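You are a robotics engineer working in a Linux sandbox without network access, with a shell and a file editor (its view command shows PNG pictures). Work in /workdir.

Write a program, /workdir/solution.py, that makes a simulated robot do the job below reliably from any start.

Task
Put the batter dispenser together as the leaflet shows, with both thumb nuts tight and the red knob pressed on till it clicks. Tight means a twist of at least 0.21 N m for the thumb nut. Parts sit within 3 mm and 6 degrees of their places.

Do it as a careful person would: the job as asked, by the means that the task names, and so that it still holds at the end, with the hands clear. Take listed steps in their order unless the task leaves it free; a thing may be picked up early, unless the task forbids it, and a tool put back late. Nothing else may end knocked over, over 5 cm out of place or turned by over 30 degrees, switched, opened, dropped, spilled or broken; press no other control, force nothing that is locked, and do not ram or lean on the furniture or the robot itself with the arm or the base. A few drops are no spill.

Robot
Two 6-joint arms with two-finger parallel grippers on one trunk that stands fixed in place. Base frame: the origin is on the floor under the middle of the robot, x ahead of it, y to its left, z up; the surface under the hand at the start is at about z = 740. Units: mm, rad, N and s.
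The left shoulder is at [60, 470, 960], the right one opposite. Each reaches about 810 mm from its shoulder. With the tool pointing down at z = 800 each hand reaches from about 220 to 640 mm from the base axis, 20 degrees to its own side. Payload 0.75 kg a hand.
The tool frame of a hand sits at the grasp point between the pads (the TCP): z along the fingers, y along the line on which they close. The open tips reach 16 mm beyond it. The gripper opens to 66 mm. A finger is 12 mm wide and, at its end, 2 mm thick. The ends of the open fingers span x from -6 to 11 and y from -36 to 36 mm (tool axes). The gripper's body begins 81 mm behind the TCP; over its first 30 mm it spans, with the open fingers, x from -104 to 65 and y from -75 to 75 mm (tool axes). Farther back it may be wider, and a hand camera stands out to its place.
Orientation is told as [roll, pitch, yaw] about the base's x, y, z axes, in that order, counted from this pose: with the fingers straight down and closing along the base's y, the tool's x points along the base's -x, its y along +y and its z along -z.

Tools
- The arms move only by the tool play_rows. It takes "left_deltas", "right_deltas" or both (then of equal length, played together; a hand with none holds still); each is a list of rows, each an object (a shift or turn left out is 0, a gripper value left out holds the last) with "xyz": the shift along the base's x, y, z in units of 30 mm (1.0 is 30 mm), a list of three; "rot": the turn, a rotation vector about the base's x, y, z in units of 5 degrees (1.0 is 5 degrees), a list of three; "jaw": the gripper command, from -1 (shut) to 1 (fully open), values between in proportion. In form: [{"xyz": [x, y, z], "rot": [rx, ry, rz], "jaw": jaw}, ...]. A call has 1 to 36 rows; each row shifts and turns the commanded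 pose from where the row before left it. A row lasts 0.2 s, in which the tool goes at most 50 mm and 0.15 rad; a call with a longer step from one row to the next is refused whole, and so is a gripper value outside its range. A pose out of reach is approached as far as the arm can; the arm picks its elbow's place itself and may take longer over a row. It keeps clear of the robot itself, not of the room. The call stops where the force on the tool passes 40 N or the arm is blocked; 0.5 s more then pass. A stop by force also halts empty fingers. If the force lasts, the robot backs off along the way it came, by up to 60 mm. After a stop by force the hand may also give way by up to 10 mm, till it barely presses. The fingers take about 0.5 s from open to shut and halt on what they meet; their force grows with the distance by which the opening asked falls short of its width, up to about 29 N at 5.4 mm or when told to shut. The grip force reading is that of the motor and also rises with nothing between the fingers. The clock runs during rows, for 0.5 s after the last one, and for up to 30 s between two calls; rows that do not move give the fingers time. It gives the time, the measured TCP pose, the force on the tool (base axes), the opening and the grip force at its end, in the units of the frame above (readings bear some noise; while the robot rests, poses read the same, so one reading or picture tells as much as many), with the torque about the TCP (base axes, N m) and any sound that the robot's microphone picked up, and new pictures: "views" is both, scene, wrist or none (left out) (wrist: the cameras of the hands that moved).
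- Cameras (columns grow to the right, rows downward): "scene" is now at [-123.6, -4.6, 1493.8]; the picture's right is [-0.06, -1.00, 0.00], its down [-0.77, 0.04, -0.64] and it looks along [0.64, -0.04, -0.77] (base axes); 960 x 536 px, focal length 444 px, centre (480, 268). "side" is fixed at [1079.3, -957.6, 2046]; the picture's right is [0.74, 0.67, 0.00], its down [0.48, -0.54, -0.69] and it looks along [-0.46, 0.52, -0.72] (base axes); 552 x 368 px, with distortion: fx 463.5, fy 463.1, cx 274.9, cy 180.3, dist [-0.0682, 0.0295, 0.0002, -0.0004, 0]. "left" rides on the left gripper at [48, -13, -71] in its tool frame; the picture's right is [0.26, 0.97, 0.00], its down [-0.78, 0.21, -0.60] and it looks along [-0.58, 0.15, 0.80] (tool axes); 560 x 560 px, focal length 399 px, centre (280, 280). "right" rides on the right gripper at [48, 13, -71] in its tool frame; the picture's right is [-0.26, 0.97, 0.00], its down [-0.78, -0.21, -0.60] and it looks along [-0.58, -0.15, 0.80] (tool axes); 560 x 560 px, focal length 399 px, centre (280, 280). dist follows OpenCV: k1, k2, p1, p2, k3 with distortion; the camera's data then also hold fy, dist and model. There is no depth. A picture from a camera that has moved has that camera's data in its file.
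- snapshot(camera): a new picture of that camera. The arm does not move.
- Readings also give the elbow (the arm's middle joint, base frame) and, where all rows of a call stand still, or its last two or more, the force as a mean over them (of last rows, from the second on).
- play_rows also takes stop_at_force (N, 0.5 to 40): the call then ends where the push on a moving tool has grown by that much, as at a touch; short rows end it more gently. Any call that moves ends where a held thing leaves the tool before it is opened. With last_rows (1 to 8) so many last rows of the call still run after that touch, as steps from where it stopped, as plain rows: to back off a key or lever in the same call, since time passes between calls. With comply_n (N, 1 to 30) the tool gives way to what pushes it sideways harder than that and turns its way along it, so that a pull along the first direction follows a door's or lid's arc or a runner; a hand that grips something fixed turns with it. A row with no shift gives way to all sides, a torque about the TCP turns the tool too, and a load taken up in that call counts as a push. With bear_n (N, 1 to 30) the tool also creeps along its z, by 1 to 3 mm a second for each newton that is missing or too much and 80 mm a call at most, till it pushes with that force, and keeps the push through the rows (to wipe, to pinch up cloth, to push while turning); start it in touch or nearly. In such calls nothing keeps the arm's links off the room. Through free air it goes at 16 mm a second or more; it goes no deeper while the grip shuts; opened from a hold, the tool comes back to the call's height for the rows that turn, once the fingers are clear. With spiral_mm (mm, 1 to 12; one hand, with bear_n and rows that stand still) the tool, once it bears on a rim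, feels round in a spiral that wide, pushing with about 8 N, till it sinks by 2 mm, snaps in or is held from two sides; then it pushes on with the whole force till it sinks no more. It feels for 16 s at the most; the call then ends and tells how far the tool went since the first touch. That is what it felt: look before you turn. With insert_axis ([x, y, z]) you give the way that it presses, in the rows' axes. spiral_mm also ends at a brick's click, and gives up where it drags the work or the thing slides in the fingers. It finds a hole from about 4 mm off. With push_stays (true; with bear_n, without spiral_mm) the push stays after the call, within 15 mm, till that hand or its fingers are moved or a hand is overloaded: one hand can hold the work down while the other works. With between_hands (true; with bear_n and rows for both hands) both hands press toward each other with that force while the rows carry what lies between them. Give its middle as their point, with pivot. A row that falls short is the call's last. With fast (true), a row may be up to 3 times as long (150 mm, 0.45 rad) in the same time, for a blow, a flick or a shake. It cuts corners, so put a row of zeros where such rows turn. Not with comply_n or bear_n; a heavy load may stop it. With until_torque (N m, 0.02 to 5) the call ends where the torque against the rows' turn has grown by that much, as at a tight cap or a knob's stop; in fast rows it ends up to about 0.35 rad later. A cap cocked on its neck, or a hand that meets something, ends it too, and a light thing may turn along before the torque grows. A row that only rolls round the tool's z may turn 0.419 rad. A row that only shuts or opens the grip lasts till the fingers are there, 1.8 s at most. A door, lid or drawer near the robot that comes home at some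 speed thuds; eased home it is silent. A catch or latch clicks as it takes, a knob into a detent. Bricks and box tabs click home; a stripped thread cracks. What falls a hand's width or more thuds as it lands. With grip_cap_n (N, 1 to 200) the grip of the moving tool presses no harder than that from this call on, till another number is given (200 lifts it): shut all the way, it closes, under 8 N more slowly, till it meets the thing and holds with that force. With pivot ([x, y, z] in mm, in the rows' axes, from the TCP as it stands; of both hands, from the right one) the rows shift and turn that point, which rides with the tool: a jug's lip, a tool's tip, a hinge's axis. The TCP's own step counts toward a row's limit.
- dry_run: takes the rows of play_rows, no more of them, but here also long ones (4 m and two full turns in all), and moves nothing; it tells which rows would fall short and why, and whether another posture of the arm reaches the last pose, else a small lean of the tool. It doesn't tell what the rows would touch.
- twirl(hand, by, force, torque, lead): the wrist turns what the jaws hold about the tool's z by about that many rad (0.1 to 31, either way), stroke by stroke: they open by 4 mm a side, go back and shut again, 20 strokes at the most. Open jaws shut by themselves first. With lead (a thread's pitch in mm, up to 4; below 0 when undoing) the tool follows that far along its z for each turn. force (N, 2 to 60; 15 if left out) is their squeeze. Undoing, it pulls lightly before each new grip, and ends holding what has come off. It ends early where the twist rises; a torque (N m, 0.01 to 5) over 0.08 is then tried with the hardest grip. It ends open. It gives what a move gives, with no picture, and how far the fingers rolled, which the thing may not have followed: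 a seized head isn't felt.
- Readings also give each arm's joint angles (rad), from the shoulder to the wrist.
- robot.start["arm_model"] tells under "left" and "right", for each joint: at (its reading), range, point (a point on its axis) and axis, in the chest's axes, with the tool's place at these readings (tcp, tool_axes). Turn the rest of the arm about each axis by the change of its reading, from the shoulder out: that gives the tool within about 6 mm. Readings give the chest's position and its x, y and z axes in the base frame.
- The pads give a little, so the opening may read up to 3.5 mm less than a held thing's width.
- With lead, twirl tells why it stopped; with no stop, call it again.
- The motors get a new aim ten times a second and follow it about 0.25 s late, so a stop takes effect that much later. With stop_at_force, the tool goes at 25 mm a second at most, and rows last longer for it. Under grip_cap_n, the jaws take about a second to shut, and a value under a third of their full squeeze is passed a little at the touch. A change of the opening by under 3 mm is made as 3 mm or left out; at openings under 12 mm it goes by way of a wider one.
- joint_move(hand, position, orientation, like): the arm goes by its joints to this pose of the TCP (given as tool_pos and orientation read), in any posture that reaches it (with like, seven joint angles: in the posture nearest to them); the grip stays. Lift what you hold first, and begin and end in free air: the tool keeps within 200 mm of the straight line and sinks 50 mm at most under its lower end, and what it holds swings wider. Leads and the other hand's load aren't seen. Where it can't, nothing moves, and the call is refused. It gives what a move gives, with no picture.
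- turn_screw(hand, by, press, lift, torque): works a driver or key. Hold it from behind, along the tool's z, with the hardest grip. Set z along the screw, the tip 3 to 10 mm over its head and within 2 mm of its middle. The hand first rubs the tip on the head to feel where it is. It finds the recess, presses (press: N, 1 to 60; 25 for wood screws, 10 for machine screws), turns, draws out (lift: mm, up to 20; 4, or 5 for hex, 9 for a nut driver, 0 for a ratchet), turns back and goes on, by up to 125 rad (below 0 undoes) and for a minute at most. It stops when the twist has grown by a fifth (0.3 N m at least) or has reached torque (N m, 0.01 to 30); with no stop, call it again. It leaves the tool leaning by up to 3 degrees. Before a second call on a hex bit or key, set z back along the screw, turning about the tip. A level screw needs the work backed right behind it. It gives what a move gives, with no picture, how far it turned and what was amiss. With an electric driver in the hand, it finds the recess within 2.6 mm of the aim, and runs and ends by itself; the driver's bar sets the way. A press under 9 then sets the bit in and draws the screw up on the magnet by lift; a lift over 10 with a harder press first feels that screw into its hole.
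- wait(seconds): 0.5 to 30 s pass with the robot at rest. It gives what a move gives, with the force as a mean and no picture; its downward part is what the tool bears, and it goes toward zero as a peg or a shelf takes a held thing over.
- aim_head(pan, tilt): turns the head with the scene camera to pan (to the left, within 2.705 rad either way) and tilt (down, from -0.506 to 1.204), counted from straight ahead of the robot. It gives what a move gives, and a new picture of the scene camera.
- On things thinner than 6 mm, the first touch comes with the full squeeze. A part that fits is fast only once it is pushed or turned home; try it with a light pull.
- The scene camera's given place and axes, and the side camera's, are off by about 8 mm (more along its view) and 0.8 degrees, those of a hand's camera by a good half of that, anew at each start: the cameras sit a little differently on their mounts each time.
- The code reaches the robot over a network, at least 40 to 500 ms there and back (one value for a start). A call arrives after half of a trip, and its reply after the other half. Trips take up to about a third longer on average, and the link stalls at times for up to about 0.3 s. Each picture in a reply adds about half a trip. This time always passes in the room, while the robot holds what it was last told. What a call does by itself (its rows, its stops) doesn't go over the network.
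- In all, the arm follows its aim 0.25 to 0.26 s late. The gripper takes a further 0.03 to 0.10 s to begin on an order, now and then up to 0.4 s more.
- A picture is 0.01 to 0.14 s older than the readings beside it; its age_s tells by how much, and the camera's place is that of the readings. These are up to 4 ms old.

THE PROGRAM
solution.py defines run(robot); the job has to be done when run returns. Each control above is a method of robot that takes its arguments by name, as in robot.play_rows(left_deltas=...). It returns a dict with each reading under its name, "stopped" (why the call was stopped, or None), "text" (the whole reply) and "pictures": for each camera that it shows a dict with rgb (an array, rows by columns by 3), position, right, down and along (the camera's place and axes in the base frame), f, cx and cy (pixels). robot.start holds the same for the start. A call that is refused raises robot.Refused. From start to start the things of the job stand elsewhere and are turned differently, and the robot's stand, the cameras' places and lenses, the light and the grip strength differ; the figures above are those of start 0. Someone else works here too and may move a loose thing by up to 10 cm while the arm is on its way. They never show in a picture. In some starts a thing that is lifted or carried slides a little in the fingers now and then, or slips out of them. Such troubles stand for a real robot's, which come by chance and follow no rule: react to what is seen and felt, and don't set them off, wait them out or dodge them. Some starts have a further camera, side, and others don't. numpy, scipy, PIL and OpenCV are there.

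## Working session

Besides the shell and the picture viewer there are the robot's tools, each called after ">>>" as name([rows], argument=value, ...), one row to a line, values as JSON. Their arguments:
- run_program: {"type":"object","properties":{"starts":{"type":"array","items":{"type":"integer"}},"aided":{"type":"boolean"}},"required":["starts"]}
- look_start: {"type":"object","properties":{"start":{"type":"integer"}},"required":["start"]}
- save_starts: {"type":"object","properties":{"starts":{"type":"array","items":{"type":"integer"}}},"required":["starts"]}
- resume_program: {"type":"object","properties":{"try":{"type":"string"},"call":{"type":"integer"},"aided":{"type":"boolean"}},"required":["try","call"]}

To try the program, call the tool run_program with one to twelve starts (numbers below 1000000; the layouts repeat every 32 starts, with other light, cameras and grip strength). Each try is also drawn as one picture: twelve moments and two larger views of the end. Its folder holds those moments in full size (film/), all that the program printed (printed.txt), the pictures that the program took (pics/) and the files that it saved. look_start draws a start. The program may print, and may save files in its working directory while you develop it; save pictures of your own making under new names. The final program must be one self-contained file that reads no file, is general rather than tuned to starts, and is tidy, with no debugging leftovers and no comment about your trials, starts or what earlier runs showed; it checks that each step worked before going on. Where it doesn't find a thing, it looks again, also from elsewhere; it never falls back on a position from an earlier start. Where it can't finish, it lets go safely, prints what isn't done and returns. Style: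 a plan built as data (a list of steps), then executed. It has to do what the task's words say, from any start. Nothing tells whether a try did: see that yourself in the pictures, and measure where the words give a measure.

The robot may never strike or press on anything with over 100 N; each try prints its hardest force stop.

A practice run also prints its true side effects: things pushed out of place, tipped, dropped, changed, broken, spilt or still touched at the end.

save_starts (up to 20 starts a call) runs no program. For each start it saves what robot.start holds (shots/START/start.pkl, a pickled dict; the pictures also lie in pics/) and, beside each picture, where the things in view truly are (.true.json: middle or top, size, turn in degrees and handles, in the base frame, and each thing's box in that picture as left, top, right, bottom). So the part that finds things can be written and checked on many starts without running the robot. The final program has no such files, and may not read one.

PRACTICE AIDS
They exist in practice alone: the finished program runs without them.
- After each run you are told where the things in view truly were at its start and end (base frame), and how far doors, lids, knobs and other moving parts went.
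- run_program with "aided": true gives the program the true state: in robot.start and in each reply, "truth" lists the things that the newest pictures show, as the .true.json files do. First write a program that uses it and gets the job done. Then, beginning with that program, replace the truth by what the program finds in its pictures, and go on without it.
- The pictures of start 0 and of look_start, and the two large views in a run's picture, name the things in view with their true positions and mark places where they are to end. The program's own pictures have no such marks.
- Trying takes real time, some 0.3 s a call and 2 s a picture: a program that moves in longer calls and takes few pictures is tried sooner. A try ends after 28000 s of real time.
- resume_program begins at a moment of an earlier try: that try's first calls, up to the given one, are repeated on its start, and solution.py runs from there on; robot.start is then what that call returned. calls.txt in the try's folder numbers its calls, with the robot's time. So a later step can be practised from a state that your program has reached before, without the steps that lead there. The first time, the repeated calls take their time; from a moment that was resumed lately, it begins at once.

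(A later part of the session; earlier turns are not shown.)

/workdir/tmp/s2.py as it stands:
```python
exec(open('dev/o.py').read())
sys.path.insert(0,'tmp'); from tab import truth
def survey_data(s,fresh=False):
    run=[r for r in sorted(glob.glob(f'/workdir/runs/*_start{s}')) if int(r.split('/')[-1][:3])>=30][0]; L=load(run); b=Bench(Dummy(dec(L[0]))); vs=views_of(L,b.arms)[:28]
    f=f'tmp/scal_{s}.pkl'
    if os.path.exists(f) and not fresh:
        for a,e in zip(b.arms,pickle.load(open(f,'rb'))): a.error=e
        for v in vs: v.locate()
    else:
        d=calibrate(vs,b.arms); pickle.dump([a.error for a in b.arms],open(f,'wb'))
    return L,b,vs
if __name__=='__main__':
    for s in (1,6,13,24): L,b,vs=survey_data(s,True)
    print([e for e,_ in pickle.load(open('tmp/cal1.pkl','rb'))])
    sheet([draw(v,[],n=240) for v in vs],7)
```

```bash
cd /workdir; cat tmp/s4.py; (python3 tmp/s4.py 0 2 5 7 10 14 > tmp/s4_a.txt 2>&1 &) ; (python3 tmp/s4.py 18 21 26 29 30 31 > tmp/s4_b.txt 2>&1 &); cat src/25_parts.py
```

```text
__name__='x'; exec(open('tmp/s2.py').read())
N={'dispenser base':'base','batter funnel':'funnel','bridge bar':'bar','drip catcher':'cup','square post':'post','valve rod':'rod','coil spring':'spring','portion ring':'ring','thumb nut':'nut','lift knob':'knob'}
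VERB='-v' in sys.argv; MAYBE=[]
def note(*w):
    if w[0]=='   maybe': MAYBE.append(w[1:])
    if VERB or w[0] in('workplace',): print(*[np.round(x,2) if isinstance(x,(float,np.floating)) else x for x in w])
_cal=calibrate
for s in [int(a) for a in sys.argv[1:] if a!='-v']:
    calibrate=_cal; L,b,vs=survey_data(s); MAYBE.clear()
    c=Builder.__new__(Builder); c.bench=b; c.arms=b.arms; c.things=[]; calibrate=lambda v,a:np.zeros(36)
    t=time.time(); c.survey(vs); tt=[time.time()-t]
    for group in KIT:
        t=time.time(); new=[Thing(n) for n in group]; c.things+=new; c.find(new,vs,c.table_spots(False)); tt.append(time.time()-t)
    T=[t for t in truth(s) if t['name'] in N]; rod=[t for t in T if t['name']=='valve rod'][0]['centre']; d=np.array([rod[0]-435,rod[1]+270,0]); out=[]
    for th in c.things:
        tr=[t for t in T if N[t['name']]==th.name]; ms=[m for m in MAYBE if m[0]==th.name]
        false=max([m[2] for m in ms if all(norm(m[4][:3]+d-t['centre'])>12 for t in tr)]+[0]); 
        if th.pose is None: out.append(f'{th.name}:MISSING'); continue
        if not tr: out.append(f'{th.name}:?{th.centre.round()}'); continue
        t=min(tr,key=lambda t:norm(th.centre+d-t['centre'])); e=norm(th.centre+d-t['centre']); tl=tilt_of(th.pose); tl=min(tl,180-tl) if th.name in('ring','spring','bar') else tl
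        sc=min(ms,key=lambda m:norm(m[4][:3]-th.centre))[2]
        out.append(f"{th.name} {sc*100:.0f}/{false*100:.0f}"+(f' E{e:.1f}' if e>1.8 else '')+(f" T{tl:.0f}v{t['tilt']}" if abs(tl-t['tilt'])>4 else ''))
    print(s,f'{sum(tt):.0f}s',*out,sep=' | '); 
    if VERB: print(np.round(tt,1))
# ---------------------------------------------------------------- the kit

SPAN = 78.0


def base_shape():
    shape = Shape("teal").box(0, 0, 0, 14, 94.4, 54.2, foot=False).lathe([(31, 14), (31, 18.2), (27.6, 18.2), (27.6, 14)], hidden=(0, 3))
    for x in (-SPAN, SPAN):
        shape.box(x, 0, 14, 37.8, 11, 11).loop(x, 0, 37.8, 6.25, 6.25)
    return shape


def funnel_shape():
    shape = Shape().lathe([(11.5, 0), (11.5, 10), (55.3, 67.8), (55.3, 105), (53, 105), (53, 68), (13.1, 13.7), (7.9, 13.7)])
    for x in (-SPAN, SPAN):
        shape.box(x * 73.5 / SPAN, 0, 97, 105, 19.5, 12.75).circle(x, 0, 105, 3.85)
    return shape


def bar_shape():
    shape = Shape("teal").box(0, 0, 0, 8, 93, 13)
    for x, radius in [(-SPAN, 3.6), (0, 4.85), (SPAN, 3.6)]:
        shape.circle(x, 0, 8, radius)
    return shape


def workplace_shape():
    shape = Shape().box(424.7, -232.2, 740, 748, 149.3, 82.1, foot=False).box(424.7, 182, 740, 748, 149.3, 82, foot=False)
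    for y in (-195, -270):
        shape.box(530, y, 748, 767.3, 11.3, 11.3)
    return shape.lathe([(15.8, 748), (15.8, 759.3)], 435, -270)


def ground(spots):
    """The height of the table, or of a board on it, at these places."""
    x, y = spots[..., 0], spots[..., 1]
    return TABLE + 8.0 * ((abs(x - 424.7) < 149.3) & ((abs(y + 232.2) < 82.1) | (abs(y - 182) < 82)))


def leaflet_points(front, right):
    """The leaflets' slanting plane, whose foot is at x = `front`, from y = `right` on to the left."""
    height, y = grid(np.arange(0, 272, 7), np.arange(right, 900, 8)).T
    prop = grid(np.arange(0, 160, 7), [right], np.arange(0, 272, 7))
    return np.vstack([np.c_[0.58 * height, y, height], prop[prop[:, 0] > 0.58 * prop[:, 2]]]) + [front, 0, TABLE]


def unseen_points():
    """What the arms keep clear of until they have seen where things stand."""
    return np.vstack([grid(np.arange(200, 760, 12), np.arange(-500, 700, 12), [TABLE + 175]), leaflet_points(530, -600)])


def fixture_points(leaflet_edge):
    """The workplace, the leaflets behind it and the neighbouring kit, as points to keep clear of."""
    more = Shape().lathe([(27.3, 748), (27.3, 760.5), (12, 760.5)], 505, 185).lathe([(4, 748), (4, 760)], 435, -195)
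    more.box(310, -65, 740, 750, 26, 5).box(310, 15, 740, 750, 26, 5).box(310, -25, 740, 746, 5, 40)
    more.box(425, 430, 740, 748, 150, 85).box(342, 420, 748, 770, 36, 64).lathe([(55, 748), (55, 823), (0, 823)], 510, 405)
    beyond = grid(np.arange(260, 600, 12), np.arange(540, 900, 12), [790])
    return np.vstack([WORKPLACE.skin, more.skin, beyond, leaflet_points(587, leaflet_edge)])


PLUG = [(0, 0), (4.8, 1.2), (8.6, 4.4), (10.5, 9), (10.7, 15), (9, 19.5), (4, 26.3)]
BASE, FUNNEL, BAR, WORKPLACE = base_shape(), funnel_shape(), bar_shape(), workplace_shape()
LEAFLET, LEAFLET_POSE = Shape().box(153, 0, -3, 0, 153, 210, foot=False), frame([591.5, 0, TABLE], turn([0, -59.9, 0]))
CUP = Shape().lathe([(0, 0.4), (26, 0.4), (26, 25.7), (23.1, 25.7), (23.1, 4.5), (0, 4.5)])
POST = Shape().box(0, 0, 0, 137, 5.95, 5.95).lathe([(2.9, 137), (2.9, 161.8), (2, 163), (0, 163)], hidden=(1,))
ROD = Shape().lathe(PLUG + [(4, 68.5), (13.7, 68.5), (13.7, 72.3), (4, 72.3), (4, 132.5), (2.5, 134), (0, 134)], hidden=(7,))
SPRING = Shape().lathe([(6.9, 0.5), (6.9, 29.5), (5.3, 29.5)])
RING = Shape("red").lathe([(8.3, 0.3), (13.3, 0.3), (13.3, 17.7), (8.3, 17.7), (8.3, 0.3)], hidden=(4,))
NUT = Shape("dark").lathe([(3.3, 0), (7, 0), (7, 5.8), (13.7, 5.8), (13.7, 17), (3.3, 17), (3.3, 0)], hidden=(6,))
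KNOB = Shape("red").lathe([(4, 0.3), (14.8, 0.3), (14.8, 16.6), (14.2, 18.2), (12.4, 19.9), (8.7, 21.9), (4, 22.8), (0, 23)])
```

```bash
cd /workdir; cat src/30_view.py src/32_fit.py src/35_calib.py
```

```text
# ---------------------------------------------------------------- pictures

FINGER = np.array([(-1, 0.3, 16), (8.5, 0.3, 16), (-1, 2, 16), (8.5, 2, 16),
                   (-15, 3, -55), (31, 3, -55), (-12, 25, -55), (27, 25, -55)])


def finger_mask(project, opening, size):
    """The pixels that the hand leaves free; `project` takes points in the tool's frame."""
    hand = np.zeros(size, np.uint8)
    for side in (-1, 1):
        corners = (FINGER + [0, opening / 2, 0]) * [1, side, 1]
        cv2.fillConvexPoly(hand, cv2.convexHull(project(corners).astype(np.int32)), 1)
    hand[int(420 + 2 * opening):] = 1
    return cv2.dilate(hand, np.ones((13, 13), np.uint8)) == 0


def pick_pixels(image, pixels, *planes):
    """The image's values at the nearest pixels that it has."""
    x, y = (np.clip(pixels[..., i] + 0.5, 0, image.shape[-1 - i] - 1).astype(int) for i in (0, 1))
    return image[(*planes, y, x)]


class View:
    """A hand camera's picture, with the joint angles of both arms when it was taken."""

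    def __init__(self, reply, arm):
        picture = reply["pictures"][arm.name]
        self.arm, self.rgb, self.f = arm, picture["rgb"], picture["f"]
        self.centre = np.array([picture["cx"], picture["cy"]]) - 0.5
        axes = np.c_[picture["right"], picture["down"], picture["along"]]
        self.joints = {a: a.links.joints(read_pose(reply, a.name)) for a in (arm, arm.other)}
        self.openings = {a: reply[a.name + "_gripper_width"] for a in (arm, arm.other)}
        self.mount = inverse(read_pose(reply, arm.name)) @ frame(picture["position"], Rotation.from_matrix(axes).as_matrix())
        self.spots = self.distances = None
        self.locate()

    def locate(self):
        """Works out the camera's pose and what the arms hide, by their present calibration."""
        other = self.arm.other
        self.tools = {arm: arm.place(q) for arm, q in self.joints.items()}
        self.other_arm = arm_balls(other, self.joints[other], self.openings[other])
        self.move(np.zeros(6))
        self.free = finger_mask(lambda points: self.project(carry(self.tools[self.arm], points)),
                                self.openings[self.arm], self.rgb.shape[:2])

    def move(self, shift):
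        self.shift, self.camera = shift, nudge(self.arm.camera(self.joints[self.arm], self.mount), shift)
        self.eye = self.camera[:3, 3]

    def anchor(self, arm):
        """The frame in which a thing's pose is told: the room's, or that of the tool that holds it."""
        return np.eye(4) if arm is None else self.tools[arm]

    @cached_property
    def soft(self):
        return cv2.GaussianBlur(self.rgb.astype(np.float32), (0, 0), 0.7)

    def slope(self, points, normals):
        """How far each point's image moves along its normal for each mm that the point moves."""
        Q = (points - self.eye) @ self.camera[:3, :3]
        return self.f / Q[:, 2:] * np.c_[normals, -(normals * Q[:, :2]).sum(1) / Q[:, 2]] @ self.camera[:3, :3].T

    def project(self, points):
        Q = (points - self.eye) @ self.camera[:3, :3]
        return self.f * Q[..., :2] / np.maximum(Q[..., 2:], 1e-3) + self.centre

    def rays(self, pixels):
        flat = (np.asarray(pixels, float) - self.centre) / self.f
        return unit(np.concatenate([flat, np.ones_like(flat[..., :1])], -1)) @ self.camera[:3, :3].T

    def shows(self, pixels, margin=3):
        size = np.array(self.free.shape[::-1])
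        return ((pixels > margin) & (pixels < size - 1 - margin)).all(-1) & pick_pixels(self.free, pixels)

    def sees(self, points, others, margin=3):
        """Which of the points are in the picture, with neither the shapes `others` nor an arm before them."""
        seen = self.shows(self.project(points), margin) & (norm(points - self.eye, axis=1) > 20)
        seen[seen] = ~hidden(points[seen], self.eye, others, self.other_arm)
        return seen

    @cached_property
    def colours(self):
        """For each colour, how far (pixels) it is to the nearest patch of it."""
        red, green, blue = np.moveaxis(self.soft + 8, 2, 0)
        dim = red < 0.6 * np.percentile(red[self.free], 75)
        patches = {"red": red > 1.55 * np.maximum(green, blue), "teal": np.minimum(green, blue) > 1.1 * red,
                   "dark": dim & (red < 1.5 * blue) & (green < 1.25 * red)}
        patches = {name: ndimage.binary_erosion(patch & self.free) for name, patch in patches.items()}
        return {name: np.minimum(cv2.distanceTransform((~patch).astype(np.uint8), cv2.DIST_L2, 3), 255).astype(np.uint8)
                for name, patch in patches.items()}

    def features(self):
        """Pixels and descriptions of the picture's distinct spots."""
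        if self.spots is None:
            mask = ndimage.binary_erosion(self.free, iterations=8).astype(np.uint8)
            sift = cv2.SIFT_create(900, contrastThreshold=0.012)
            keys, marks = sift.detectAndCompute(cv2.cvtColor(self.rgb, cv2.COLOR_RGB2GRAY), mask)
            marks = np.sqrt(marks / marks.sum(1, keepdims=True)) if keys else None
            self.spots = np.array([key.pt for key in keys]).reshape(-1, 2) - 0.25, marks
        return self.spots

    def edge_distance(self, pixels, normals):
        """How far (pixels) it is to the nearest edge that runs the same way."""
        if self.distances is None:
            tone = np.log(cv2.GaussianBlur(self.soft, (0, 0), 0.9) + 25)
            dx, dy = (cv2.Sobel(tone, cv2.CV_32F, *order) / 8 for order in [(1, 0), (0, 1)])
            channel = (dx * dx + dy * dy).argmax(2)[..., None]
            dx, dy = (np.take_along_axis(d, channel, 2)[..., 0] for d in (dx, dy))
            least = max(0.009, 2.5 * np.median(np.hypot(dx, dy)[self.free]))
            edges = cv2.Canny((1e4 * dx).astype(np.int16), (1e4 * dy).astype(np.int16),
                              1e4 * least, 1.6e4 * least, L2gradient=True) > 0
            way = np.arctan2(dy, dx) * 8 / np.pi
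            self.distances = np.zeros((8,) + edges.shape, np.uint8)
            for k in range(8):
                like = edges & self.free & (abs((way - k + 4) % 8 - 4) < 1)
                far = cv2.distanceTransform((~like).astype(np.uint8), cv2.DIST_L2, 3)
                self.distances[k] = np.minimum(4 * far, 255)
        k = np.round(np.arctan2(normals[..., 1], normals[..., 0]) * 8 / np.pi).astype(int) % 8
        return pick_pixels(self.distances, pixels, k) / np.float32(4)

    def edges_across(self, pixels, normals, reach):
        """Offsets and strengths (0 to 1) of the edges met within `reach` along each normal."""
        steps = np.arange(-reach - 1.5, reach + 1.51, 0.5)
        line = pixels[:, None] + steps[:, None] * normals[:, None]
        along = (normals[:, ::-1] * [-1, 1])[:, None]
        tones = sum(cv2.remap(self.soft, (line + a * along).astype(np.float32), None, cv2.INTER_CUBIC,
                              borderMode=cv2.BORDER_REPLICATE) for a in (-1.5, 0, 1.5)) / 3
        slope = np.sqrt(((tones[:, 2:] - tones[:, :-2]) ** 2).mean(2))
        left, middle, right = slope[:, :-2], slope[:, 1:-1], slope[:, 2:]
        contrast = middle / (tones[:, 2:-2].mean(2) + 25)
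        peak = (middle > left) & (middle >= right) & (contrast > 0.012)
        offset = steps[2:-2] + 0.25 * (left - right) / np.minimum(left - 2 * middle + right, -1e-9)
        return np.where(peak, offset, 0), np.where(peak, contrast / (contrast + 0.05), 0)


# ---------------------------------------------------------------- fitting shapes to pictures

VIEW_SPREAD = np.array([1.2, 1.2, 1.2, 0.25, 0.25, 0.25])


class Guess:
    """A shape's pose, in the room or in the hand of `arm`, to be bettered from pictures.

    It is held toward its first value by `spread`: mm along, and degrees about,
    the room's or the hand's axes, turning about the shape's point `pivot`.
    """

    def __init__(self, shape, pose, spread, pivot=None, arm=None):
        self.shape, self.pose, self.first, self.arm = shape, pose, pose, arm
        self.spread = self.doubt = np.array(spread, float)
        self.pivot = frame(shape.middle if pivot is None else pivot)
        self.score = self.seen = 0

    def nudged(self, pose, x):
        """The pose after the nudge(s) x."""
        centred = pose @ self.pivot
        turned = Rotation.from_rotvec(np.radians(x[..., 3:])).as_matrix() @ centred[:3, :3]
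        return frame(centred[:3, 3] + x[..., :3], turned) @ inverse(self.pivot)

    @property
    def moved(self):
        return gap(self.pose @ self.pivot, self.first @ self.pivot)

    @property
    def merit(self):
        """The outline that the pictures bear out, less that which they belie."""
        return (self.score - 0.35) * self.seen


class Sight:
    """The part of a guess's outline that one view would show, in about `count` points at most.

    `others` are the (shape, pose) of things in the room that may stand in the way.
    """

    def __init__(self, view, guess, count, others=()):
        self.view, self.anchor = view, view.anchor(guess.arm)
        world = self.anchor @ guess.pose
        points, ways = guess.shape.outline(carry(inverse(world), view.eye), guess.shape.length / count)
        seen = view.sees(carry(world, points), others)
        self.points, self.ways = points[seen], ways[seen]

    def pixels(self, poses):
        """Where the outline falls in the picture, and its normals there."""
        world = self.anchor @ poses
        at = self.view.project(carry(world, self.points))
        along = unit(self.view.project(carry(world, self.points + 0.1 * self.ways)) - at)
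        return at, along[..., ::-1] * [-1, 1]

    def matches(self, poses, slack):
        """For each pose, how many outline points have a like edge within `slack` pixels."""
        return np.exp(-0.5 * (self.view.edge_distance(*self.pixels(poses)) / slack) ** 2).sum(-1)


def passes(points, eyes, centres, radii):
    """Which of the lines from the points to their eyes pass through any of the balls."""
    way, to = (eyes - points)[:, None], centres - points[:, None]
    share = np.clip((to * way).sum(2) / (way * way).sum(2), 0, 1)
    return (norm(to - share[..., None] * way, axis=2) < radii).any(1)


def hidden(points, eye, shapes, balls):
    """Which points are hidden from the eye(s) by the placed shapes or by the balls."""
    eyes = np.broadcast_to(eye, points.shape)
    hit = passes(points, eyes, *balls)
    for shape, pose in shapes:
        near = passes(points, eyes, carry(pose, shape.middle), shape.radius) & ~hit
        if near.any():
            hit[near] = shape.hides(carry(inverse(pose), points[near]), carry(inverse(pose), eyes[near]))
    return hit


def others_than(guess, guesses, view, others):
    return list(others) + [(g.shape, view.anchor(g.arm) @ g.pose) for g in guesses if g is not guess]


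def polish(guesses, views, others=(), focus=None, reaches=(6, 4, 3, 2, 2)):
    """Draws the guesses' outlines onto the nearby edges, to a fraction of a pixel.

    With `focus`, the edges near these points count most, and every view but the
    first may shift a little, so that the guesses come out right against each other.
    """
    loose = [] if focus is None else views[1:]
    spread = np.concatenate([guess.spread for guess in guesses] + [VIEW_SPREAD] * len(loose))
    for reach in reaches:
        rows, offsets, strengths, weights = [], [], [], []
        for (i, guess), view in product(enumerate(guesses), views):
            sight = Sight(view, guess, 400 if focus is None else 1000, others_than(guess, guesses, view, others))
            if len(sight.points) == 0:
                continue
            at, normals = sight.pixels(guess.pose)
            world = sight.anchor @ guess.pose
            there, axes = carry(world, sight.points), sight.anchor[:3, :3]
            slope, J = view.slope(there, normals), np.zeros((len(at), len(spread)))
            lever = np.radians(there - (world @ guess.pivot)[:3, 3])
            J[:, 6 * i:6 * i + 6] = np.c_[slope @ axes, np.cross(lever, slope) @ axes]
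            if view in loose:
                k = 6 * (len(guesses) + loose.index(view))
                J[:, k:k + 6] = -np.c_[slope, np.cross(np.radians(there - view.eye), slope)]
            offset, strength = view.edges_across(at, normals, reach)
            apart = 0 * at[:, 0] if focus is None else norm(there[:, None] - focus, axis=2).min(1)
            rows.append(J)
            offsets.append(offset)
            strengths.append(strength)
            weights.append(0.15 / (1 + (apart / 50) ** 2))
        if not rows:
            return
        J, offset, strength, x = np.vstack(rows), np.vstack(offsets), np.vstack(strengths), 0 * spread
        strayed = np.concatenate([guess.moved for guess in guesses] + [view.shift for view in loose])
        for scale in np.geomspace(0.5 * reach, max(0.2 * reach, 0.6), 6):
            share = strength * np.exp(-0.5 * ((offset - (J @ x)[:, None]) / scale) ** 2)
            total = share.sum(1) + 1e-9
            weight = np.concatenate(weights) * total / (total + 0.25) * np.minimum(1, 1.5 * share.max(1))
            weight /= max(scale, 1) ** 2
            H = J.T @ (weight[:, None] * J) + np.diag(spread ** -2)
            x = np.linalg.solve(H, J.T @ (weight * (share * offset).sum(1) / total) - strayed / spread ** 2)
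        x, doubts = x.reshape(-1, 6), np.sqrt(np.diag(np.linalg.inv(H))).reshape(-1, 6)
        for guess, step, doubt in zip(guesses, x, doubts):
            guess.pose, guess.doubt = guess.nudged(guess.pose, step), doubt
        for view, step in zip(loose, x[len(guesses):]):
            view.move(view.shift + step)


def judge(guess, views, others=()):
    """Scores a guess by the share of its visible outline that the pictures bear out."""
    sights = [Sight(view, guess, 400, others) for view in views]
    guess.seen = sum(len(sight.points) for sight in sights)
    guess.score = sum(sight.matches(guess.pose, 1.5) for sight in sights) / (guess.seen + 10)
    return guess.score


def fit(guess, views, others=()):
    """Finds the pose that fits the pictures best: by a narrowing random search, then polished."""
    rng, best, plain = np.random.default_rng(0), np.zeros((1, 6)), copy(guess)
    for width, slack in [(1, 6), (0.5, 4), (0.3, 3), (0.15, 2), (0.08, 1.5)]:
        sights = [Sight(view, guess, 90, others) for view in views]
        x = np.vstack([best, best[rng.integers(len(best), size=700)] + width * guess.spread * rng.normal(size=(700, 6))])
        poses = guess.nudged(guess.first, x)
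        score = sum(s.matches(poses, slack) for s in sights) / (sum(len(s.points) for s in sights) + 1)
        order = np.argsort(0.004 * ((x / guess.spread) ** 2).sum(1) - score)
        best, guess.pose = x[order[:10]], poses[order[0]]
    for start in (guess, plain):
        polish([start], views, others)
        judge(start, views, others)
    if plain.merit >= guess.merit:
        vars(guess).update(vars(plain))
    return guess


def scan(shape, rests, spots, views, others, slack):
    """How well the shape fits, to within `slack` mm, in each of its `rests` (rows) at each of the spots (columns)."""
    hits, seen = np.zeros((2, len(rests), len(spots)))
    middles = spots + np.mean(carry(rests, shape.middle), 0)
    tiles = np.unique(spots[:, :2] // 110, axis=0, return_inverse=True)[1].ravel()
    clear = np.array([view.sees(middles, others) for view in views])
    sizes = np.array([view.f / norm(middles - view.eye, axis=1) for view in views]) * clear
    clear &= sizes >= np.sort(sizes, 0)[-6:][0]
    if shape.colour:
        tinted = np.array([pick_pixels(view.colours[shape.colour], view.project(middles)) for view in views]) < 9 * sizes
        clear &= (tinted & clear).sum(0) > 0.6 * clear.sum(0)
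    for view, visible, size in zip(views, clear, sizes):
        for tile, (k, rest) in product(np.unique(tiles[visible]), enumerate(rests)):
            here = visible & (tiles == tile)
            pose = frame(spots[here].mean(0)) @ rest
            points, ways = shape.outline(carry(inverse(pose), view.eye), shape.length / 70)
            along = view.project(carry(pose, points + 0.1 * ways)) - view.project(carry(pose, points))
            at = view.project(spots[here][:, None] + carry(rest, points))
            shown, far = view.shows(at), view.edge_distance(at, along[:, ::-1] * [-1, 1]) / size[here][:, None]
            hits[k, here] += (shown * np.exp(-0.5 * (far / slack) ** 2)).sum(1)
            seen[k, here] += shown.sum(1)
    return hits / (seen + 15)


def sweep(shape, pose, shifts, views):
    """Of the shifts of a large shape from `pose`, the one that fits the pictures best, as a pose."""
    points, ways = shape.outline(carry(inverse(pose), [0, 0, 3000]), 14)
    hits, seen = np.zeros((2, len(shifts)))
    for view in views:
        at = view.project(shifts[:, None] + carry(pose, points))
        along = view.project(shifts[:, None] + carry(pose, points + 0.1 * ways)) - at
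        shown = view.shows(at)
        hits += (shown * np.exp(-0.5 * (view.edge_distance(at, along[..., ::-1] * [-1, 1]) / 4) ** 2)).sum(1)
        seen += shown.sum(1)
    return frame(shifts[(hits / (seen + 15)).argmax()]) @ pose


def best_views(views, guess, others, count):
    """The few views that show the most of a guess, and the largest."""
    sizes = [len(Sight(view, guess, 60, others).points) / norm(view.eye - guess.pose[:3, 3]) ** 1.5 for view in views]
    return [views[i] for i in np.argsort(sizes)[::-1][:count] if sizes[i] > 0]
# ---------------------------------------------------------------- calibration

def shared_spots(a, b):
    """Rays, each in its camera's axes, to up to 60 spots that two views share."""
    (u, marks_a), (v, marks_b) = a.features(), b.features()
    if min(len(u), len(v)) < 12:
        return np.zeros((0, 6))
    distance = np.sqrt(np.maximum(2 - 2 * marks_a @ marks_b.T, 0))
    best, second = np.partition(distance, 1)[:, :2].T
    match = distance.argmin(1)
    keep = (best < 0.8 * second) & (distance.argmin(0)[match] == np.arange(len(u)))
    u, v, base = u[keep], v[match[keep]], a.eye - b.eye
    keep = abs(np.cross(a.rays(u), b.rays(v)) @ base) < 0.2 * norm(base) + 15
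    u, v = u[keep], v[keep]
    if len(u) < 12 or norm(base) < 30:
        return np.zeros((0, 6))
    good = cv2.findEssentialMat((u - a.centre) / a.f, (v - b.centre) / b.f, np.eye(3), cv2.RANSAC, 0.999, 1 / a.f)[1]
    if good is None or good.sum() < max(12, 0.35 * len(u)):
        return np.zeros((0, 6))
    rays = np.c_[a.rays(u) @ a.camera[:3, :3], b.rays(v) @ b.camera[:3, :3]][good[:, 0] > 0]
    return rays[np.random.default_rng(0).permutation(len(rays))[:60]]


def calibrate(views, arms):
    """Finds the arms' errors (see Arm.error) under which the two rays to each spot meet.

    Gives how uncertain each error remains, as a share of its spread beforehand.
    """
    found = [(i, j, shared_spots(views[i], views[j])) for i in range(len(views)) for j in range(i)]
    one, two = np.repeat([pair[:2] for pair in found], [len(pair[2]) for pair in found], 0).T
    rays = np.vstack([pair[2] for pair in found])
    spread = np.tile(Arm.ERROR_SPREAD, len(arms))

    def misses(x):
        for arm, error in zip(arms, x.reshape(len(arms), -1)):
            arm.error = error.copy()
        poses = np.array([view.arm.camera(view.joints[view.arm], view.mount) for view in views])
        a = (poses[one, :3, :3] @ rays[:, :3, None])[..., 0]
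        b = (poses[two, :3, :3] @ rays[:, 3:, None])[..., 0]
        base = poses[one, :3, 3] - poses[two, :3, 3]
        across_a, across_b = np.cross(base, a), np.cross(base, b)
        return views[0].f * (across_a * b).sum(1) / np.hypot(norm(across_a, axis=1), norm(across_b, axis=1))

    x = np.concatenate([arm.error for arm in arms])
    for scale in (20, 12, 8, 5, 3, 2, 1.5, 1, 0.7, 0.7, 0.7):
        miss = misses(x)
        J = np.stack([(misses(x + 1e-3 * step) - miss) / 1e-3 for step in np.eye(len(x))], 1)
        weight = 0.1 / max(1, scale) ** 2 / (1 + (miss / scale) ** 2)
        H = J.T @ (weight[:, None] * J) + np.diag(spread ** -2)
        x = x - np.linalg.solve(H, J.T @ (weight * miss) + x / spread ** 2)
    calibrate.debug = np.median(abs(misses(x))), len(rays)
    misses(x)
    for view in views:
        view.locate()
    return np.sqrt(np.diag(np.linalg.inv(H))) / spread
```

```bash
cd /workdir; cat src/40_arm.py src/50_room.py src/55_kinds.py
```

```text
# ---------------------------------------------------------------- moving an arm

class Arm:
    """One arm, moved to true poses in spite of its errors, sag and friction.

    `error` holds the joints' zero errors (degrees), the nudge of the camera on its mount
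    and that of the shoulder, six values each. How far the joints trail their aim is learnt on the way, in `lag`: an
    offset of the command (6), each joint's friction (6), sag (6) and a drifting rest (6).
    """

    ERROR_SPREAD = np.array([0.7, 0.5, 0.5, 2.3, 2.3, 2.5, 3.2, 3.2, 3.2, 0.3, 0.3, 0.3, 1, 1, 1, 0.15, 0.15, 0.01])
    OFFSET_SPREAD = np.array([3, 3, 4, 10, 10, 10.0])

    def __init__(self, bench, name):
        self.bench, self.name, self.links = bench, name, Links(bench.reply, name)
        self.error, self.stand = np.zeros(18), np.eye(4)
        self.lag = np.r_[0, 0, -8, 0, 0, 0, 3, 13, 6.5, 2, 2.5, 3, -20, -6, 0, -7, -3, -13, np.zeros(6)]
        self.doubt = np.diag(np.r_[self.OFFSET_SPREAD, 1.5, 3, 2, 1, 1, 1, [5] * 6, [2] * 6] ** 2)
        self.aim = self.q

    @property
    def other(self):
        return next(arm for arm in self.bench.arms if arm is not self)

    @property
    def q(self):
        return self.links.joints(read_pose(self.bench.reply, self.name))

    @property
    def tool(self):
        return self.place(self.q)

    @property
    def opening(self):
        return float(self.reading("gripper_width"))

    def reading(self, what):
        return np.array(self.bench.reply[f"{self.name}_{what}"])

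    @property
    def root(self):
        return self.stand @ nudge(frame(self.links.shoulder), self.error[12:]) @ frame(-self.links.shoulder)

    @property
    def rest(self):
        """Where the tool waits, out of the other arm's way."""
        side = np.sign(self.links.shoulder[1])
        return self.stand @ frame([290, 410 * side, 1030], pointing(-15 * side, 10))

    def place(self, q):
        """The tool's true pose at these joint readings."""
        return self.root @ self.links.pose(q + np.radians(self.error[:6]))

    def camera(self, q, mount):
        return self.place(q) @ nudge(mount, self.error[6:12])

    def joints(self, T):
        return self.links.joints(inverse(self.root) @ T) - np.radians(self.error[:6])

    def trailing(self, q, way):
        """The matrix that takes `lag` to the joints' lag (mrad) when they come to q by `way`."""
        T, elbow, wrist, fore = self.links.chain(q)
        shoulder, level, R = self.links.shoulder, about(2, q[0])[:, 1], T[:3, :3]
        axes = np.array([UP, level, level, fore[:, 2], (fore @ about(2, q[3]))[:, 1], R[:, 2]])
        levers = T[:3, 3] - np.array([shoulder, shoulder, elbow, wrist, wrist, wrist])
        back = np.linalg.inv(np.vstack([np.cross(axes, levers).T, axes.T]))
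        links, sag = [unit(elbow - shoulder), fore[:, 2], R[:, 2]], np.zeros((6, 6))
        for k, (joint, link) in enumerate([(1, 0), (1, 1), (1, 2), (2, 1), (2, 2), (3, 2)]):
            sag[joint, k] = -np.cross(axes[joint], links[link])[2]
        return np.c_[1000 * back[:, :3], back[:, 3:] @ R, np.diag(way), sag, np.eye(6)]

    def play(self, path, opening=None, pressing=False, **options):
        """Runs along a path of joint readings; tells whether it got to the end unstopped."""
        start = last = self.q
        aims, way = [self.aim], np.zeros(6)
        for q in path:
            moves = abs(q - last) > 8e-4
            way, last = np.where(moves, np.sign(q - last), way), np.where(moves, q, last)
            aims.append(np.where(moves, q + self.trailing(q, way) @ self.lag / 1000, aims[-1]))
        peak = aims[-1]
        aims += [peak, peak, peak - 0.8 * way * self.lag[6:12] / 1000]
        poses = self.links.pose(aims)
        steps = [gap(b, a) for a, b in zip(poses, poses[1:])]
        rows = [{"xyz": list(step[:3] / 30), "rot": list(step[3:] / 5)} for step in steps]
        if opening is not None:
            rows[0]["jaw"] = opening / 33 - 1
        reply = self.bench.call("play_rows", **{self.name + "_deltas": rows}, **options)
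        self.aim = aims[-1]
        if reply["stopped"] or "out of reach" in reply["text"]:
            self.restart()
            return False
        moved = norm(self.q - start)
        self.doubt += np.diag(np.r_[[0.1 + 0.5 * moved] * 3, [0] * 15, [0.3 + 5 * moved] * 6] ** 2)
        if not pressing and way.any():
            H = self.trailing(self.q, way)[way != 0]
            gain = self.doubt @ H.T @ np.linalg.inv(H @ self.doubt @ H.T + 2 ** 2 * np.eye(len(H)))
            self.lag += gain @ (1000 * (peak - self.q)[way != 0] - H @ self.lag)
            self.lag[6:12] = np.clip(self.lag[6:12], 0.5, 20)
            self.doubt -= gain @ H @ self.doubt
        return True

    def restart(self):
        """After a stop the robot takes its measured pose as the command."""
        self.aim, self.lag[:6] = self.q, 0
        self.doubt[:6] = self.doubt[:, :6] = 0
        self.doubt[:6, :6] = np.diag(self.OFFSET_SPREAD ** 2)

    def follow(self, waypoints, step=30.0, **options):
        """Runs through joint waypoints in rows of `step` mm, easing to rest at the last."""
        waypoints = np.vstack([self.q, waypoints])
        marks = np.linspace(0, len(waypoints) - 1, 12 * (len(waypoints) - 1) + 1)
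        fine = np.array([np.interp(marks, np.arange(len(waypoints)), q) for q in waypoints.T]).T
        poses = self.links.pose(fine)
        turns = Rotation.from_matrix(poses[1:, :3, :3] @ np.swapaxes(poses[:-1, :3, :3], 1, 2)).magnitude()
        far = np.r_[0, np.cumsum(np.maximum(norm(np.diff(poses[:, :3, 3], axis=0), axis=1), 300 * turns))]
        left = [0.0]
        while left[-1] < far[-1]:
            left.append(left[-1] + min(step, 1.5 + left[-1]))
        path = np.array([np.interp(far[-1] - np.array(left[-2::-1] or left), far, q) for q in fine.T]).T
        for piece in np.array_split(path, -(-len(path) // 33)):
            if not self.play(piece, **options):
                return False
        return True

    def line(self, start, end):
        """Joint readings along the straight way between two tool poses."""
        way = gap(end, start)
        count = int(max(norm(way[:3]) / 15, norm(way[3:]) / 4)) + 1
        return self.joints(np.array([nudge(start, way * (i + 1) / count) for i in range(count)]))

    def slide(self, T, step=20.0, **options):
        path = self.line(self.tool, T)
        if self.links.room(path).min() < -0.06:
            raise Trouble(f"the {self.name} arm does not reach")
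        return self.follow(path, step, **options)

    def settle(self, T, within=0.6, tries=4):
        """Goes to T in free air and corrects what friction leaves."""
        for _ in range(tries):
            miss = gap(self.tool, T)
            if max(norm(miss[:2]), abs(miss[2]) / 2, norm(miss[3:])) < within:
                return
            self.slide(T)

    def grip(self, opening, force=200):
        """Opens or shuts the fingers; gives the opening that they come to."""
        rows = [{"jaw": opening / 33 - 1}] + [{}] * (2 if force == 200 else 6)
        self.bench.call("play_rows", **{self.name + "_deltas": rows}, grip_cap_n=force)
        return self.opening

    def look(self):
        self.bench.call("snapshot", camera=self.name)
        return View(self.bench.reply, self)


class Bench:
    """The robot, its latest readings and its two arms."""

    def __init__(self, robot):
        self.robot, self.reply = robot, dict(robot.start)
        self.arms = [Arm(self, name) for name in HANDS]
        for arm in self.arms:
            arm.first_view = View(self.reply, arm)

    def call(self, control, **arguments):
        self.reply = {**self.reply, "stopped": None, **getattr(self.robot, control)(**arguments)}
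        return self.reply

# ---------------------------------------------------------------- keeping clear of things

LEVERS = np.array([550, 550, 400, 250, 250, 120])
RETREATS = [(40, 0), (20, 50), (90, 0), (60, 60), (150, 0), (0, 110), (120, 100)]


def hand_balls(opening):
    """The hand as balls (x, y, z, radius) in the tool's frame."""
    finger = [(1, 1, 14.5, 1.5), (6.5, 1, 14.5, 1.5), (0.5, 2, 9, 2.5), (8, 2, 9, 2.5), (0, 3, 2, 3.5), (9.5, 3, 2, 3.5)]
    for z, radius in [(-7, 5.5), (-18, 8), (-31, 11), (-46, 14), (-65, 17)]:
        finger += [(x, radius * 0.95, z, radius) for x in (0.06 * z, 10 - 0.13 * z)]
    finger = np.array(finger, float) + [0, opening / 2, 0, 0]
    rail = grid([-18, 18], np.linspace(-58, 58, 5), [-98], [24])
    back = grid([-52, -82], [-8, 8], [-112], [28])
    camera = grid([48], [-13, 13], [-82], [22])
    wrist = [(-50, 0, -135, 32), (0, -25, -135, 38), (0, 25, -135, 38), (0, 0, -170, 42), (0, 0, -200, 42)]
    return np.vstack([finger, finger * [1, -1, 1, 1], rail, back, camera, wrist])


def arm_balls(arm, q, opening, held=None):
    """Centres and radii of the balls that fill an arm, and the thing in its hand, at joint readings q."""
    tool, elbow, wrist, _ = arm.links.chain(q + np.radians(arm.error[:6]))
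    balls = hand_balls(opening)
    if held is not None:
        balls = np.vstack([balls, np.insert(carry(held[1], held[0].corners), 3, 2, 1)])
    share = np.linspace(0, 0.85, 7)[:, None]
    fore = elbow[..., None, :] * (1 - share) + wrist[..., None, :] * share
    centres = np.concatenate([carry(tool, balls[:, :3]), fore], -2)
    return carry(arm.root, centres), np.r_[balls[:, 3], [40] * 7]


class Clutter:
    """Everything that an arm must not touch."""

    def __init__(self, points, other_arm):
        self.tree, self.other_arm = cKDTree(points), other_arm

    def clearance(self, arm, q, opening, held=None):
        """The least gap (mm, up to 30) between the arm and the rest, for each row of joint readings."""
        centres, radii = arm_balls(arm, q, opening, held)
        near = np.minimum(self.tree.query(centres, distance_upper_bound=75)[0], centres[..., 2] - TABLE)
        if self.other_arm is not None:
            others, sizes = self.other_arm
            close = cKDTree(others).query(centres, distance_upper_bound=120)[0] < 120
            near[close] = np.minimum(near[close], (norm(centres[close][:, None] - others, axis=2) - sizes).min(1))
        return np.minimum((near - radii).min(-1), 30)

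    def route(self, arm, goal, opening, held=None):
        """Joint waypoints that take the arm to `goal`, well clear of everything; None if there are none.

        A tree of free moves is grown from either end until the two meet.
        """
        rng, roots = np.random.default_rng(0), np.array([arm.q, goal])
        ends, at_ends = arm.place(roots), self.clearance(arm, roots, opening, held)
        anchors = np.vstack([roots, arm.joints(arm.rest)])

        def reach(a, b, widening):
            """How far the arm is free from a toward b."""
            q = np.linspace(a, b, int(norm((b - a) * LEVERS) / 10) + 3)
            away = norm(arm.place(q)[:, None, :3, 3] - ends[:, :3, 3], axis=2)
            tight = self.clearance(arm, q, opening, held) < np.minimum(16, (at_ends - 1.5 + widening * away).min(1))
            return q[max(tight.argmax() - 2, 0)] if tight.any() else b

        def grow(tree, toward, widening):
            chain = min(tree, key=lambda chain: norm((chain[-1] - toward) * LEVERS) + 30 * len(chain))
            end = reach(chain[-1], toward, widening)
            if end is toward or norm((end - chain[-1]) * LEVERS) > 15:
                tree.append(chain + [end])
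                return tree[-1]
            return None

        trees = [[[root]] for root in roots]
        aims = [(0, goal)] + [(k, arm.joints(raised(ends[k], up) @ frame([0, 0, -back]))) for up, back in RETREATS for k in (0, 1)]
        for attempt in range(500):
            widening = 0.25 if attempt < 80 else 0.08 if attempt < 200 else 0
            if attempt < len(aims):
                k, aim = aims[attempt]
            else:
                k, aim = attempt % 2, rng.dirichlet([0.5, 0.5, 0.4]) @ anchors + rng.normal([0, -0.2, 0.1, 0, 0, 0], 0.25)
                aim = np.clip(aim, Links.LOW + 0.05, Links.HIGH - 0.05)
            one = arm.links.room(aim) > -0.04 and grow(trees[k], aim, widening)
            two = one and grow(trees[1 - k], one[-1], widening)
            if two and two[-1] is one[-1]:
                way = (one + two[-2::-1])[::1 - 2 * k]
                kept = [0]
                while kept[-1] < len(way) - 1:
                    kept.append(next(j for j in range(len(way) - 1, kept[-1], -1)
                                     if j == kept[-1] + 1 or reach(way[kept[-1]], way[j], widening) is way[j]))
                return [way[i] for i in kept[1:]]
        return None

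# ---------------------------------------------------------------- the parts, and how they are held

PAD = np.array([4.0, 0.0, 8.0])
ROUND = np.arange(0, 360, 15)
LEANS = np.r_[np.arange(-40, 81, 10), np.arange(90, 301, 15)]


def holds(points, headings=ROUND, leans=LEANS, short=0.0):
    """Tool poses, in a part's frame, whose pads' middle is at one of its points, or `short` of it."""
    points = [(0, 0, point) if np.isscalar(point) else point for point in points]
    return np.array([frame(point, pointing(heading, lean)) @ frame(-PAD - short * UP)
                     for point in points for heading in headings for lean in leans])


def rests(shape, ways):
    """Poses of a shape that lies on a level top, its middle over the origin.

    Each way is a roll about its x axis, and the step and the span of its headings.
    """
    turns = np.array([spin(heading) @ turn([roll, 0, 0]) for roll, step, span in ways for heading in range(0, span, step)])
    places = -turns @ shape.middle
    places[:, 2] = -(turns[:, 2] @ shape.skin.T).min(1)
    return frame(places, turns)


class Kind:
    """A sort of part: its shape, how it may be held, and the turns that leave it looking the same.

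    `slim` are further grips, with the very fingertips, for when it lies flat. It
    mostly lies in the `usual` ways (see rests), and after a fall in the `fallen` ones.
    """

    def __init__(self, shape, width, grips, usual, fallen, turns=ROUND, flips=False, slim=(), force=200, spare=14):
        self.shape, self.width, self.force, self.opening = shape, width, force, min(66, width + spare)
        self.usual, self.fallen = rests(shape, usual), rests(shape, usual + fallen)
        self.turns = frame(R=spin(np.array(turns, float)))
        if flips:
            self.turns = np.vstack([self.turns, self.turns @ frame(2 * shape.middle, about(0, np.pi))])
        every, balls = np.array([*grips, *slim]), hand_balls(self.opening)
        free = (cKDTree(shape.skin).query(carry(every, balls[:, :3]))[0] - balls[:, 3]).min(1) > 1.5
        self.grips, self.costs = every[free], 1.5 * (np.arange(len(every)) >= len(grips))[free]


RIM = np.vstack([holds([spin(a) @ [54.2, 0, 96]], [a - 90, a + 90], LEANS[:13])
                 for a in np.outer([1, -1], np.arange(36, 145, 18)).flat])
ALONG_BAR = np.array([(x, 0, 9) for x in (-40, -20, 0, 20, 40)])
UPRIGHT, UPENDED, ON_SIDE = (0, 1, 1), (180, 1, 1), (90, 15, 360)
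KINDS = {
    "base": Kind(BASE, 22, holds([(SPAN, 0, 28)], [0], [0]), [(0, 4, 180)], [], [0, 180]),
    "funnel": Kind(FUNNEL, 3, RIM, [(0, 8, 180)], [(180, 8, 180), (57, 10, 360)], [0, 180], spare=22),
    "bar": Kind(BAR, 26, holds(ALONG_BAR, [0, 180]), [(0, 4, 180), (28, 4, 360)], [(90, 4, 180)], [0, 180], flips=True,
                slim=holds(ALONG_BAR + 3 * UP, [0, 180])),
    "post": Kind(POST, 12, holds([75, 95, 115], ROUND[::6]), [(0, 30, 90)], [(90, 5, 360)], ROUND[::6],
                 slim=holds([75, 95], ROUND[::6], short=6)),
    "rod": Kind(ROD, 8, holds([108, 122]), [UPRIGHT], [(87, 6, 360)]),
    "cup": Kind(CUP, 52, holds([16]), [UPRIGHT], [UPENDED, ON_SIDE], force=14),
    "knob": Kind(KNOB, 30, holds([12]), [UPRIGHT, UPENDED, ON_SIDE], [], slim=holds([12], short=4)),
    "ring": Kind(RING, 27, holds([12]), [UPRIGHT, (90, 15, 180)], [], flips=True, slim=holds([10], short=4)),
    "nut": Kind(NUT, 27, holds([12]), [UPRIGHT, UPENDED, ON_SIDE], [], slim=holds([12], short=4)),
    "spring": Kind(SPRING, 15, holds([20]), [UPRIGHT, (90, 15, 180)], [], flips=True, slim=holds([17], short=5), force=14),
}
KIT = [["base"], ["funnel", "bar"], ["post", "post", "rod", "cup"], ["knob", "ring", "nut", "nut"], ["spring"]]


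def loose_guess(shape, pose, shift, tilt):
    """A guess for a thing lying about: good to `shift` mm, and to turns that move its ends by `tilt` mm."""
    offsets = (shape.corners - shape.middle) @ pose[:3, :3].T
    levers = np.sqrt((offsets ** 2).sum(1, keepdims=True) - offsets ** 2).max(0)
    return Guess(shape, pose, np.r_[shift, shift, 0.7 * shift, np.degrees(tilt / np.maximum(levers, 18))])


class Thing:
    """One part, and where it is: at `pose` in the room, at `pose` in the hand of `arm`, or not known."""

    def __init__(self, name):
        self.name, self.kind, self.shape = name, KINDS[name], KINDS[name].shape
        self.pose = self.arm = self.last_seen = None
        self.views, self.mounted = [], False

    @property
    def world(self):
        return self.pose if self.arm is None else self.arm.tool @ self.pose

    @property
    def centre(self):
        return carry(self.world, self.shape.middle)

    def guess(self, scale=1.0):
        """A guess at its pose that allows for `scale` times the usual straying."""
        if self.arm is not None:
            rock = (2.4 if self.name == "funnel" else 0.9) * scale ** 0.5
            spread = [scale, 0.3 * rock, scale, rock, 1.2 + 1.2 * scale, rock]
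            return Guess(self.shape, self.pose, spread, carry(inverse(self.pose), PAD), self.arm)
        if self.name == "base":
            return Guess(self.shape, self.pose, [scale, scale, 0.7, 0.15, 0.15, 0.4 * scale], (0, 0, 0))
        if self.name == "rod" and self.mounted:
            return Guess(self.shape, self.pose, [scale, scale, 0.8, scale, scale, 0.1], (0, 0, 12))
        return loose_guess(self.shape, self.pose, 2 * scale, scale)

    def lose(self):
        self.last_seen, self.pose, self.arm, self.views = self.centre, None, None, []
```

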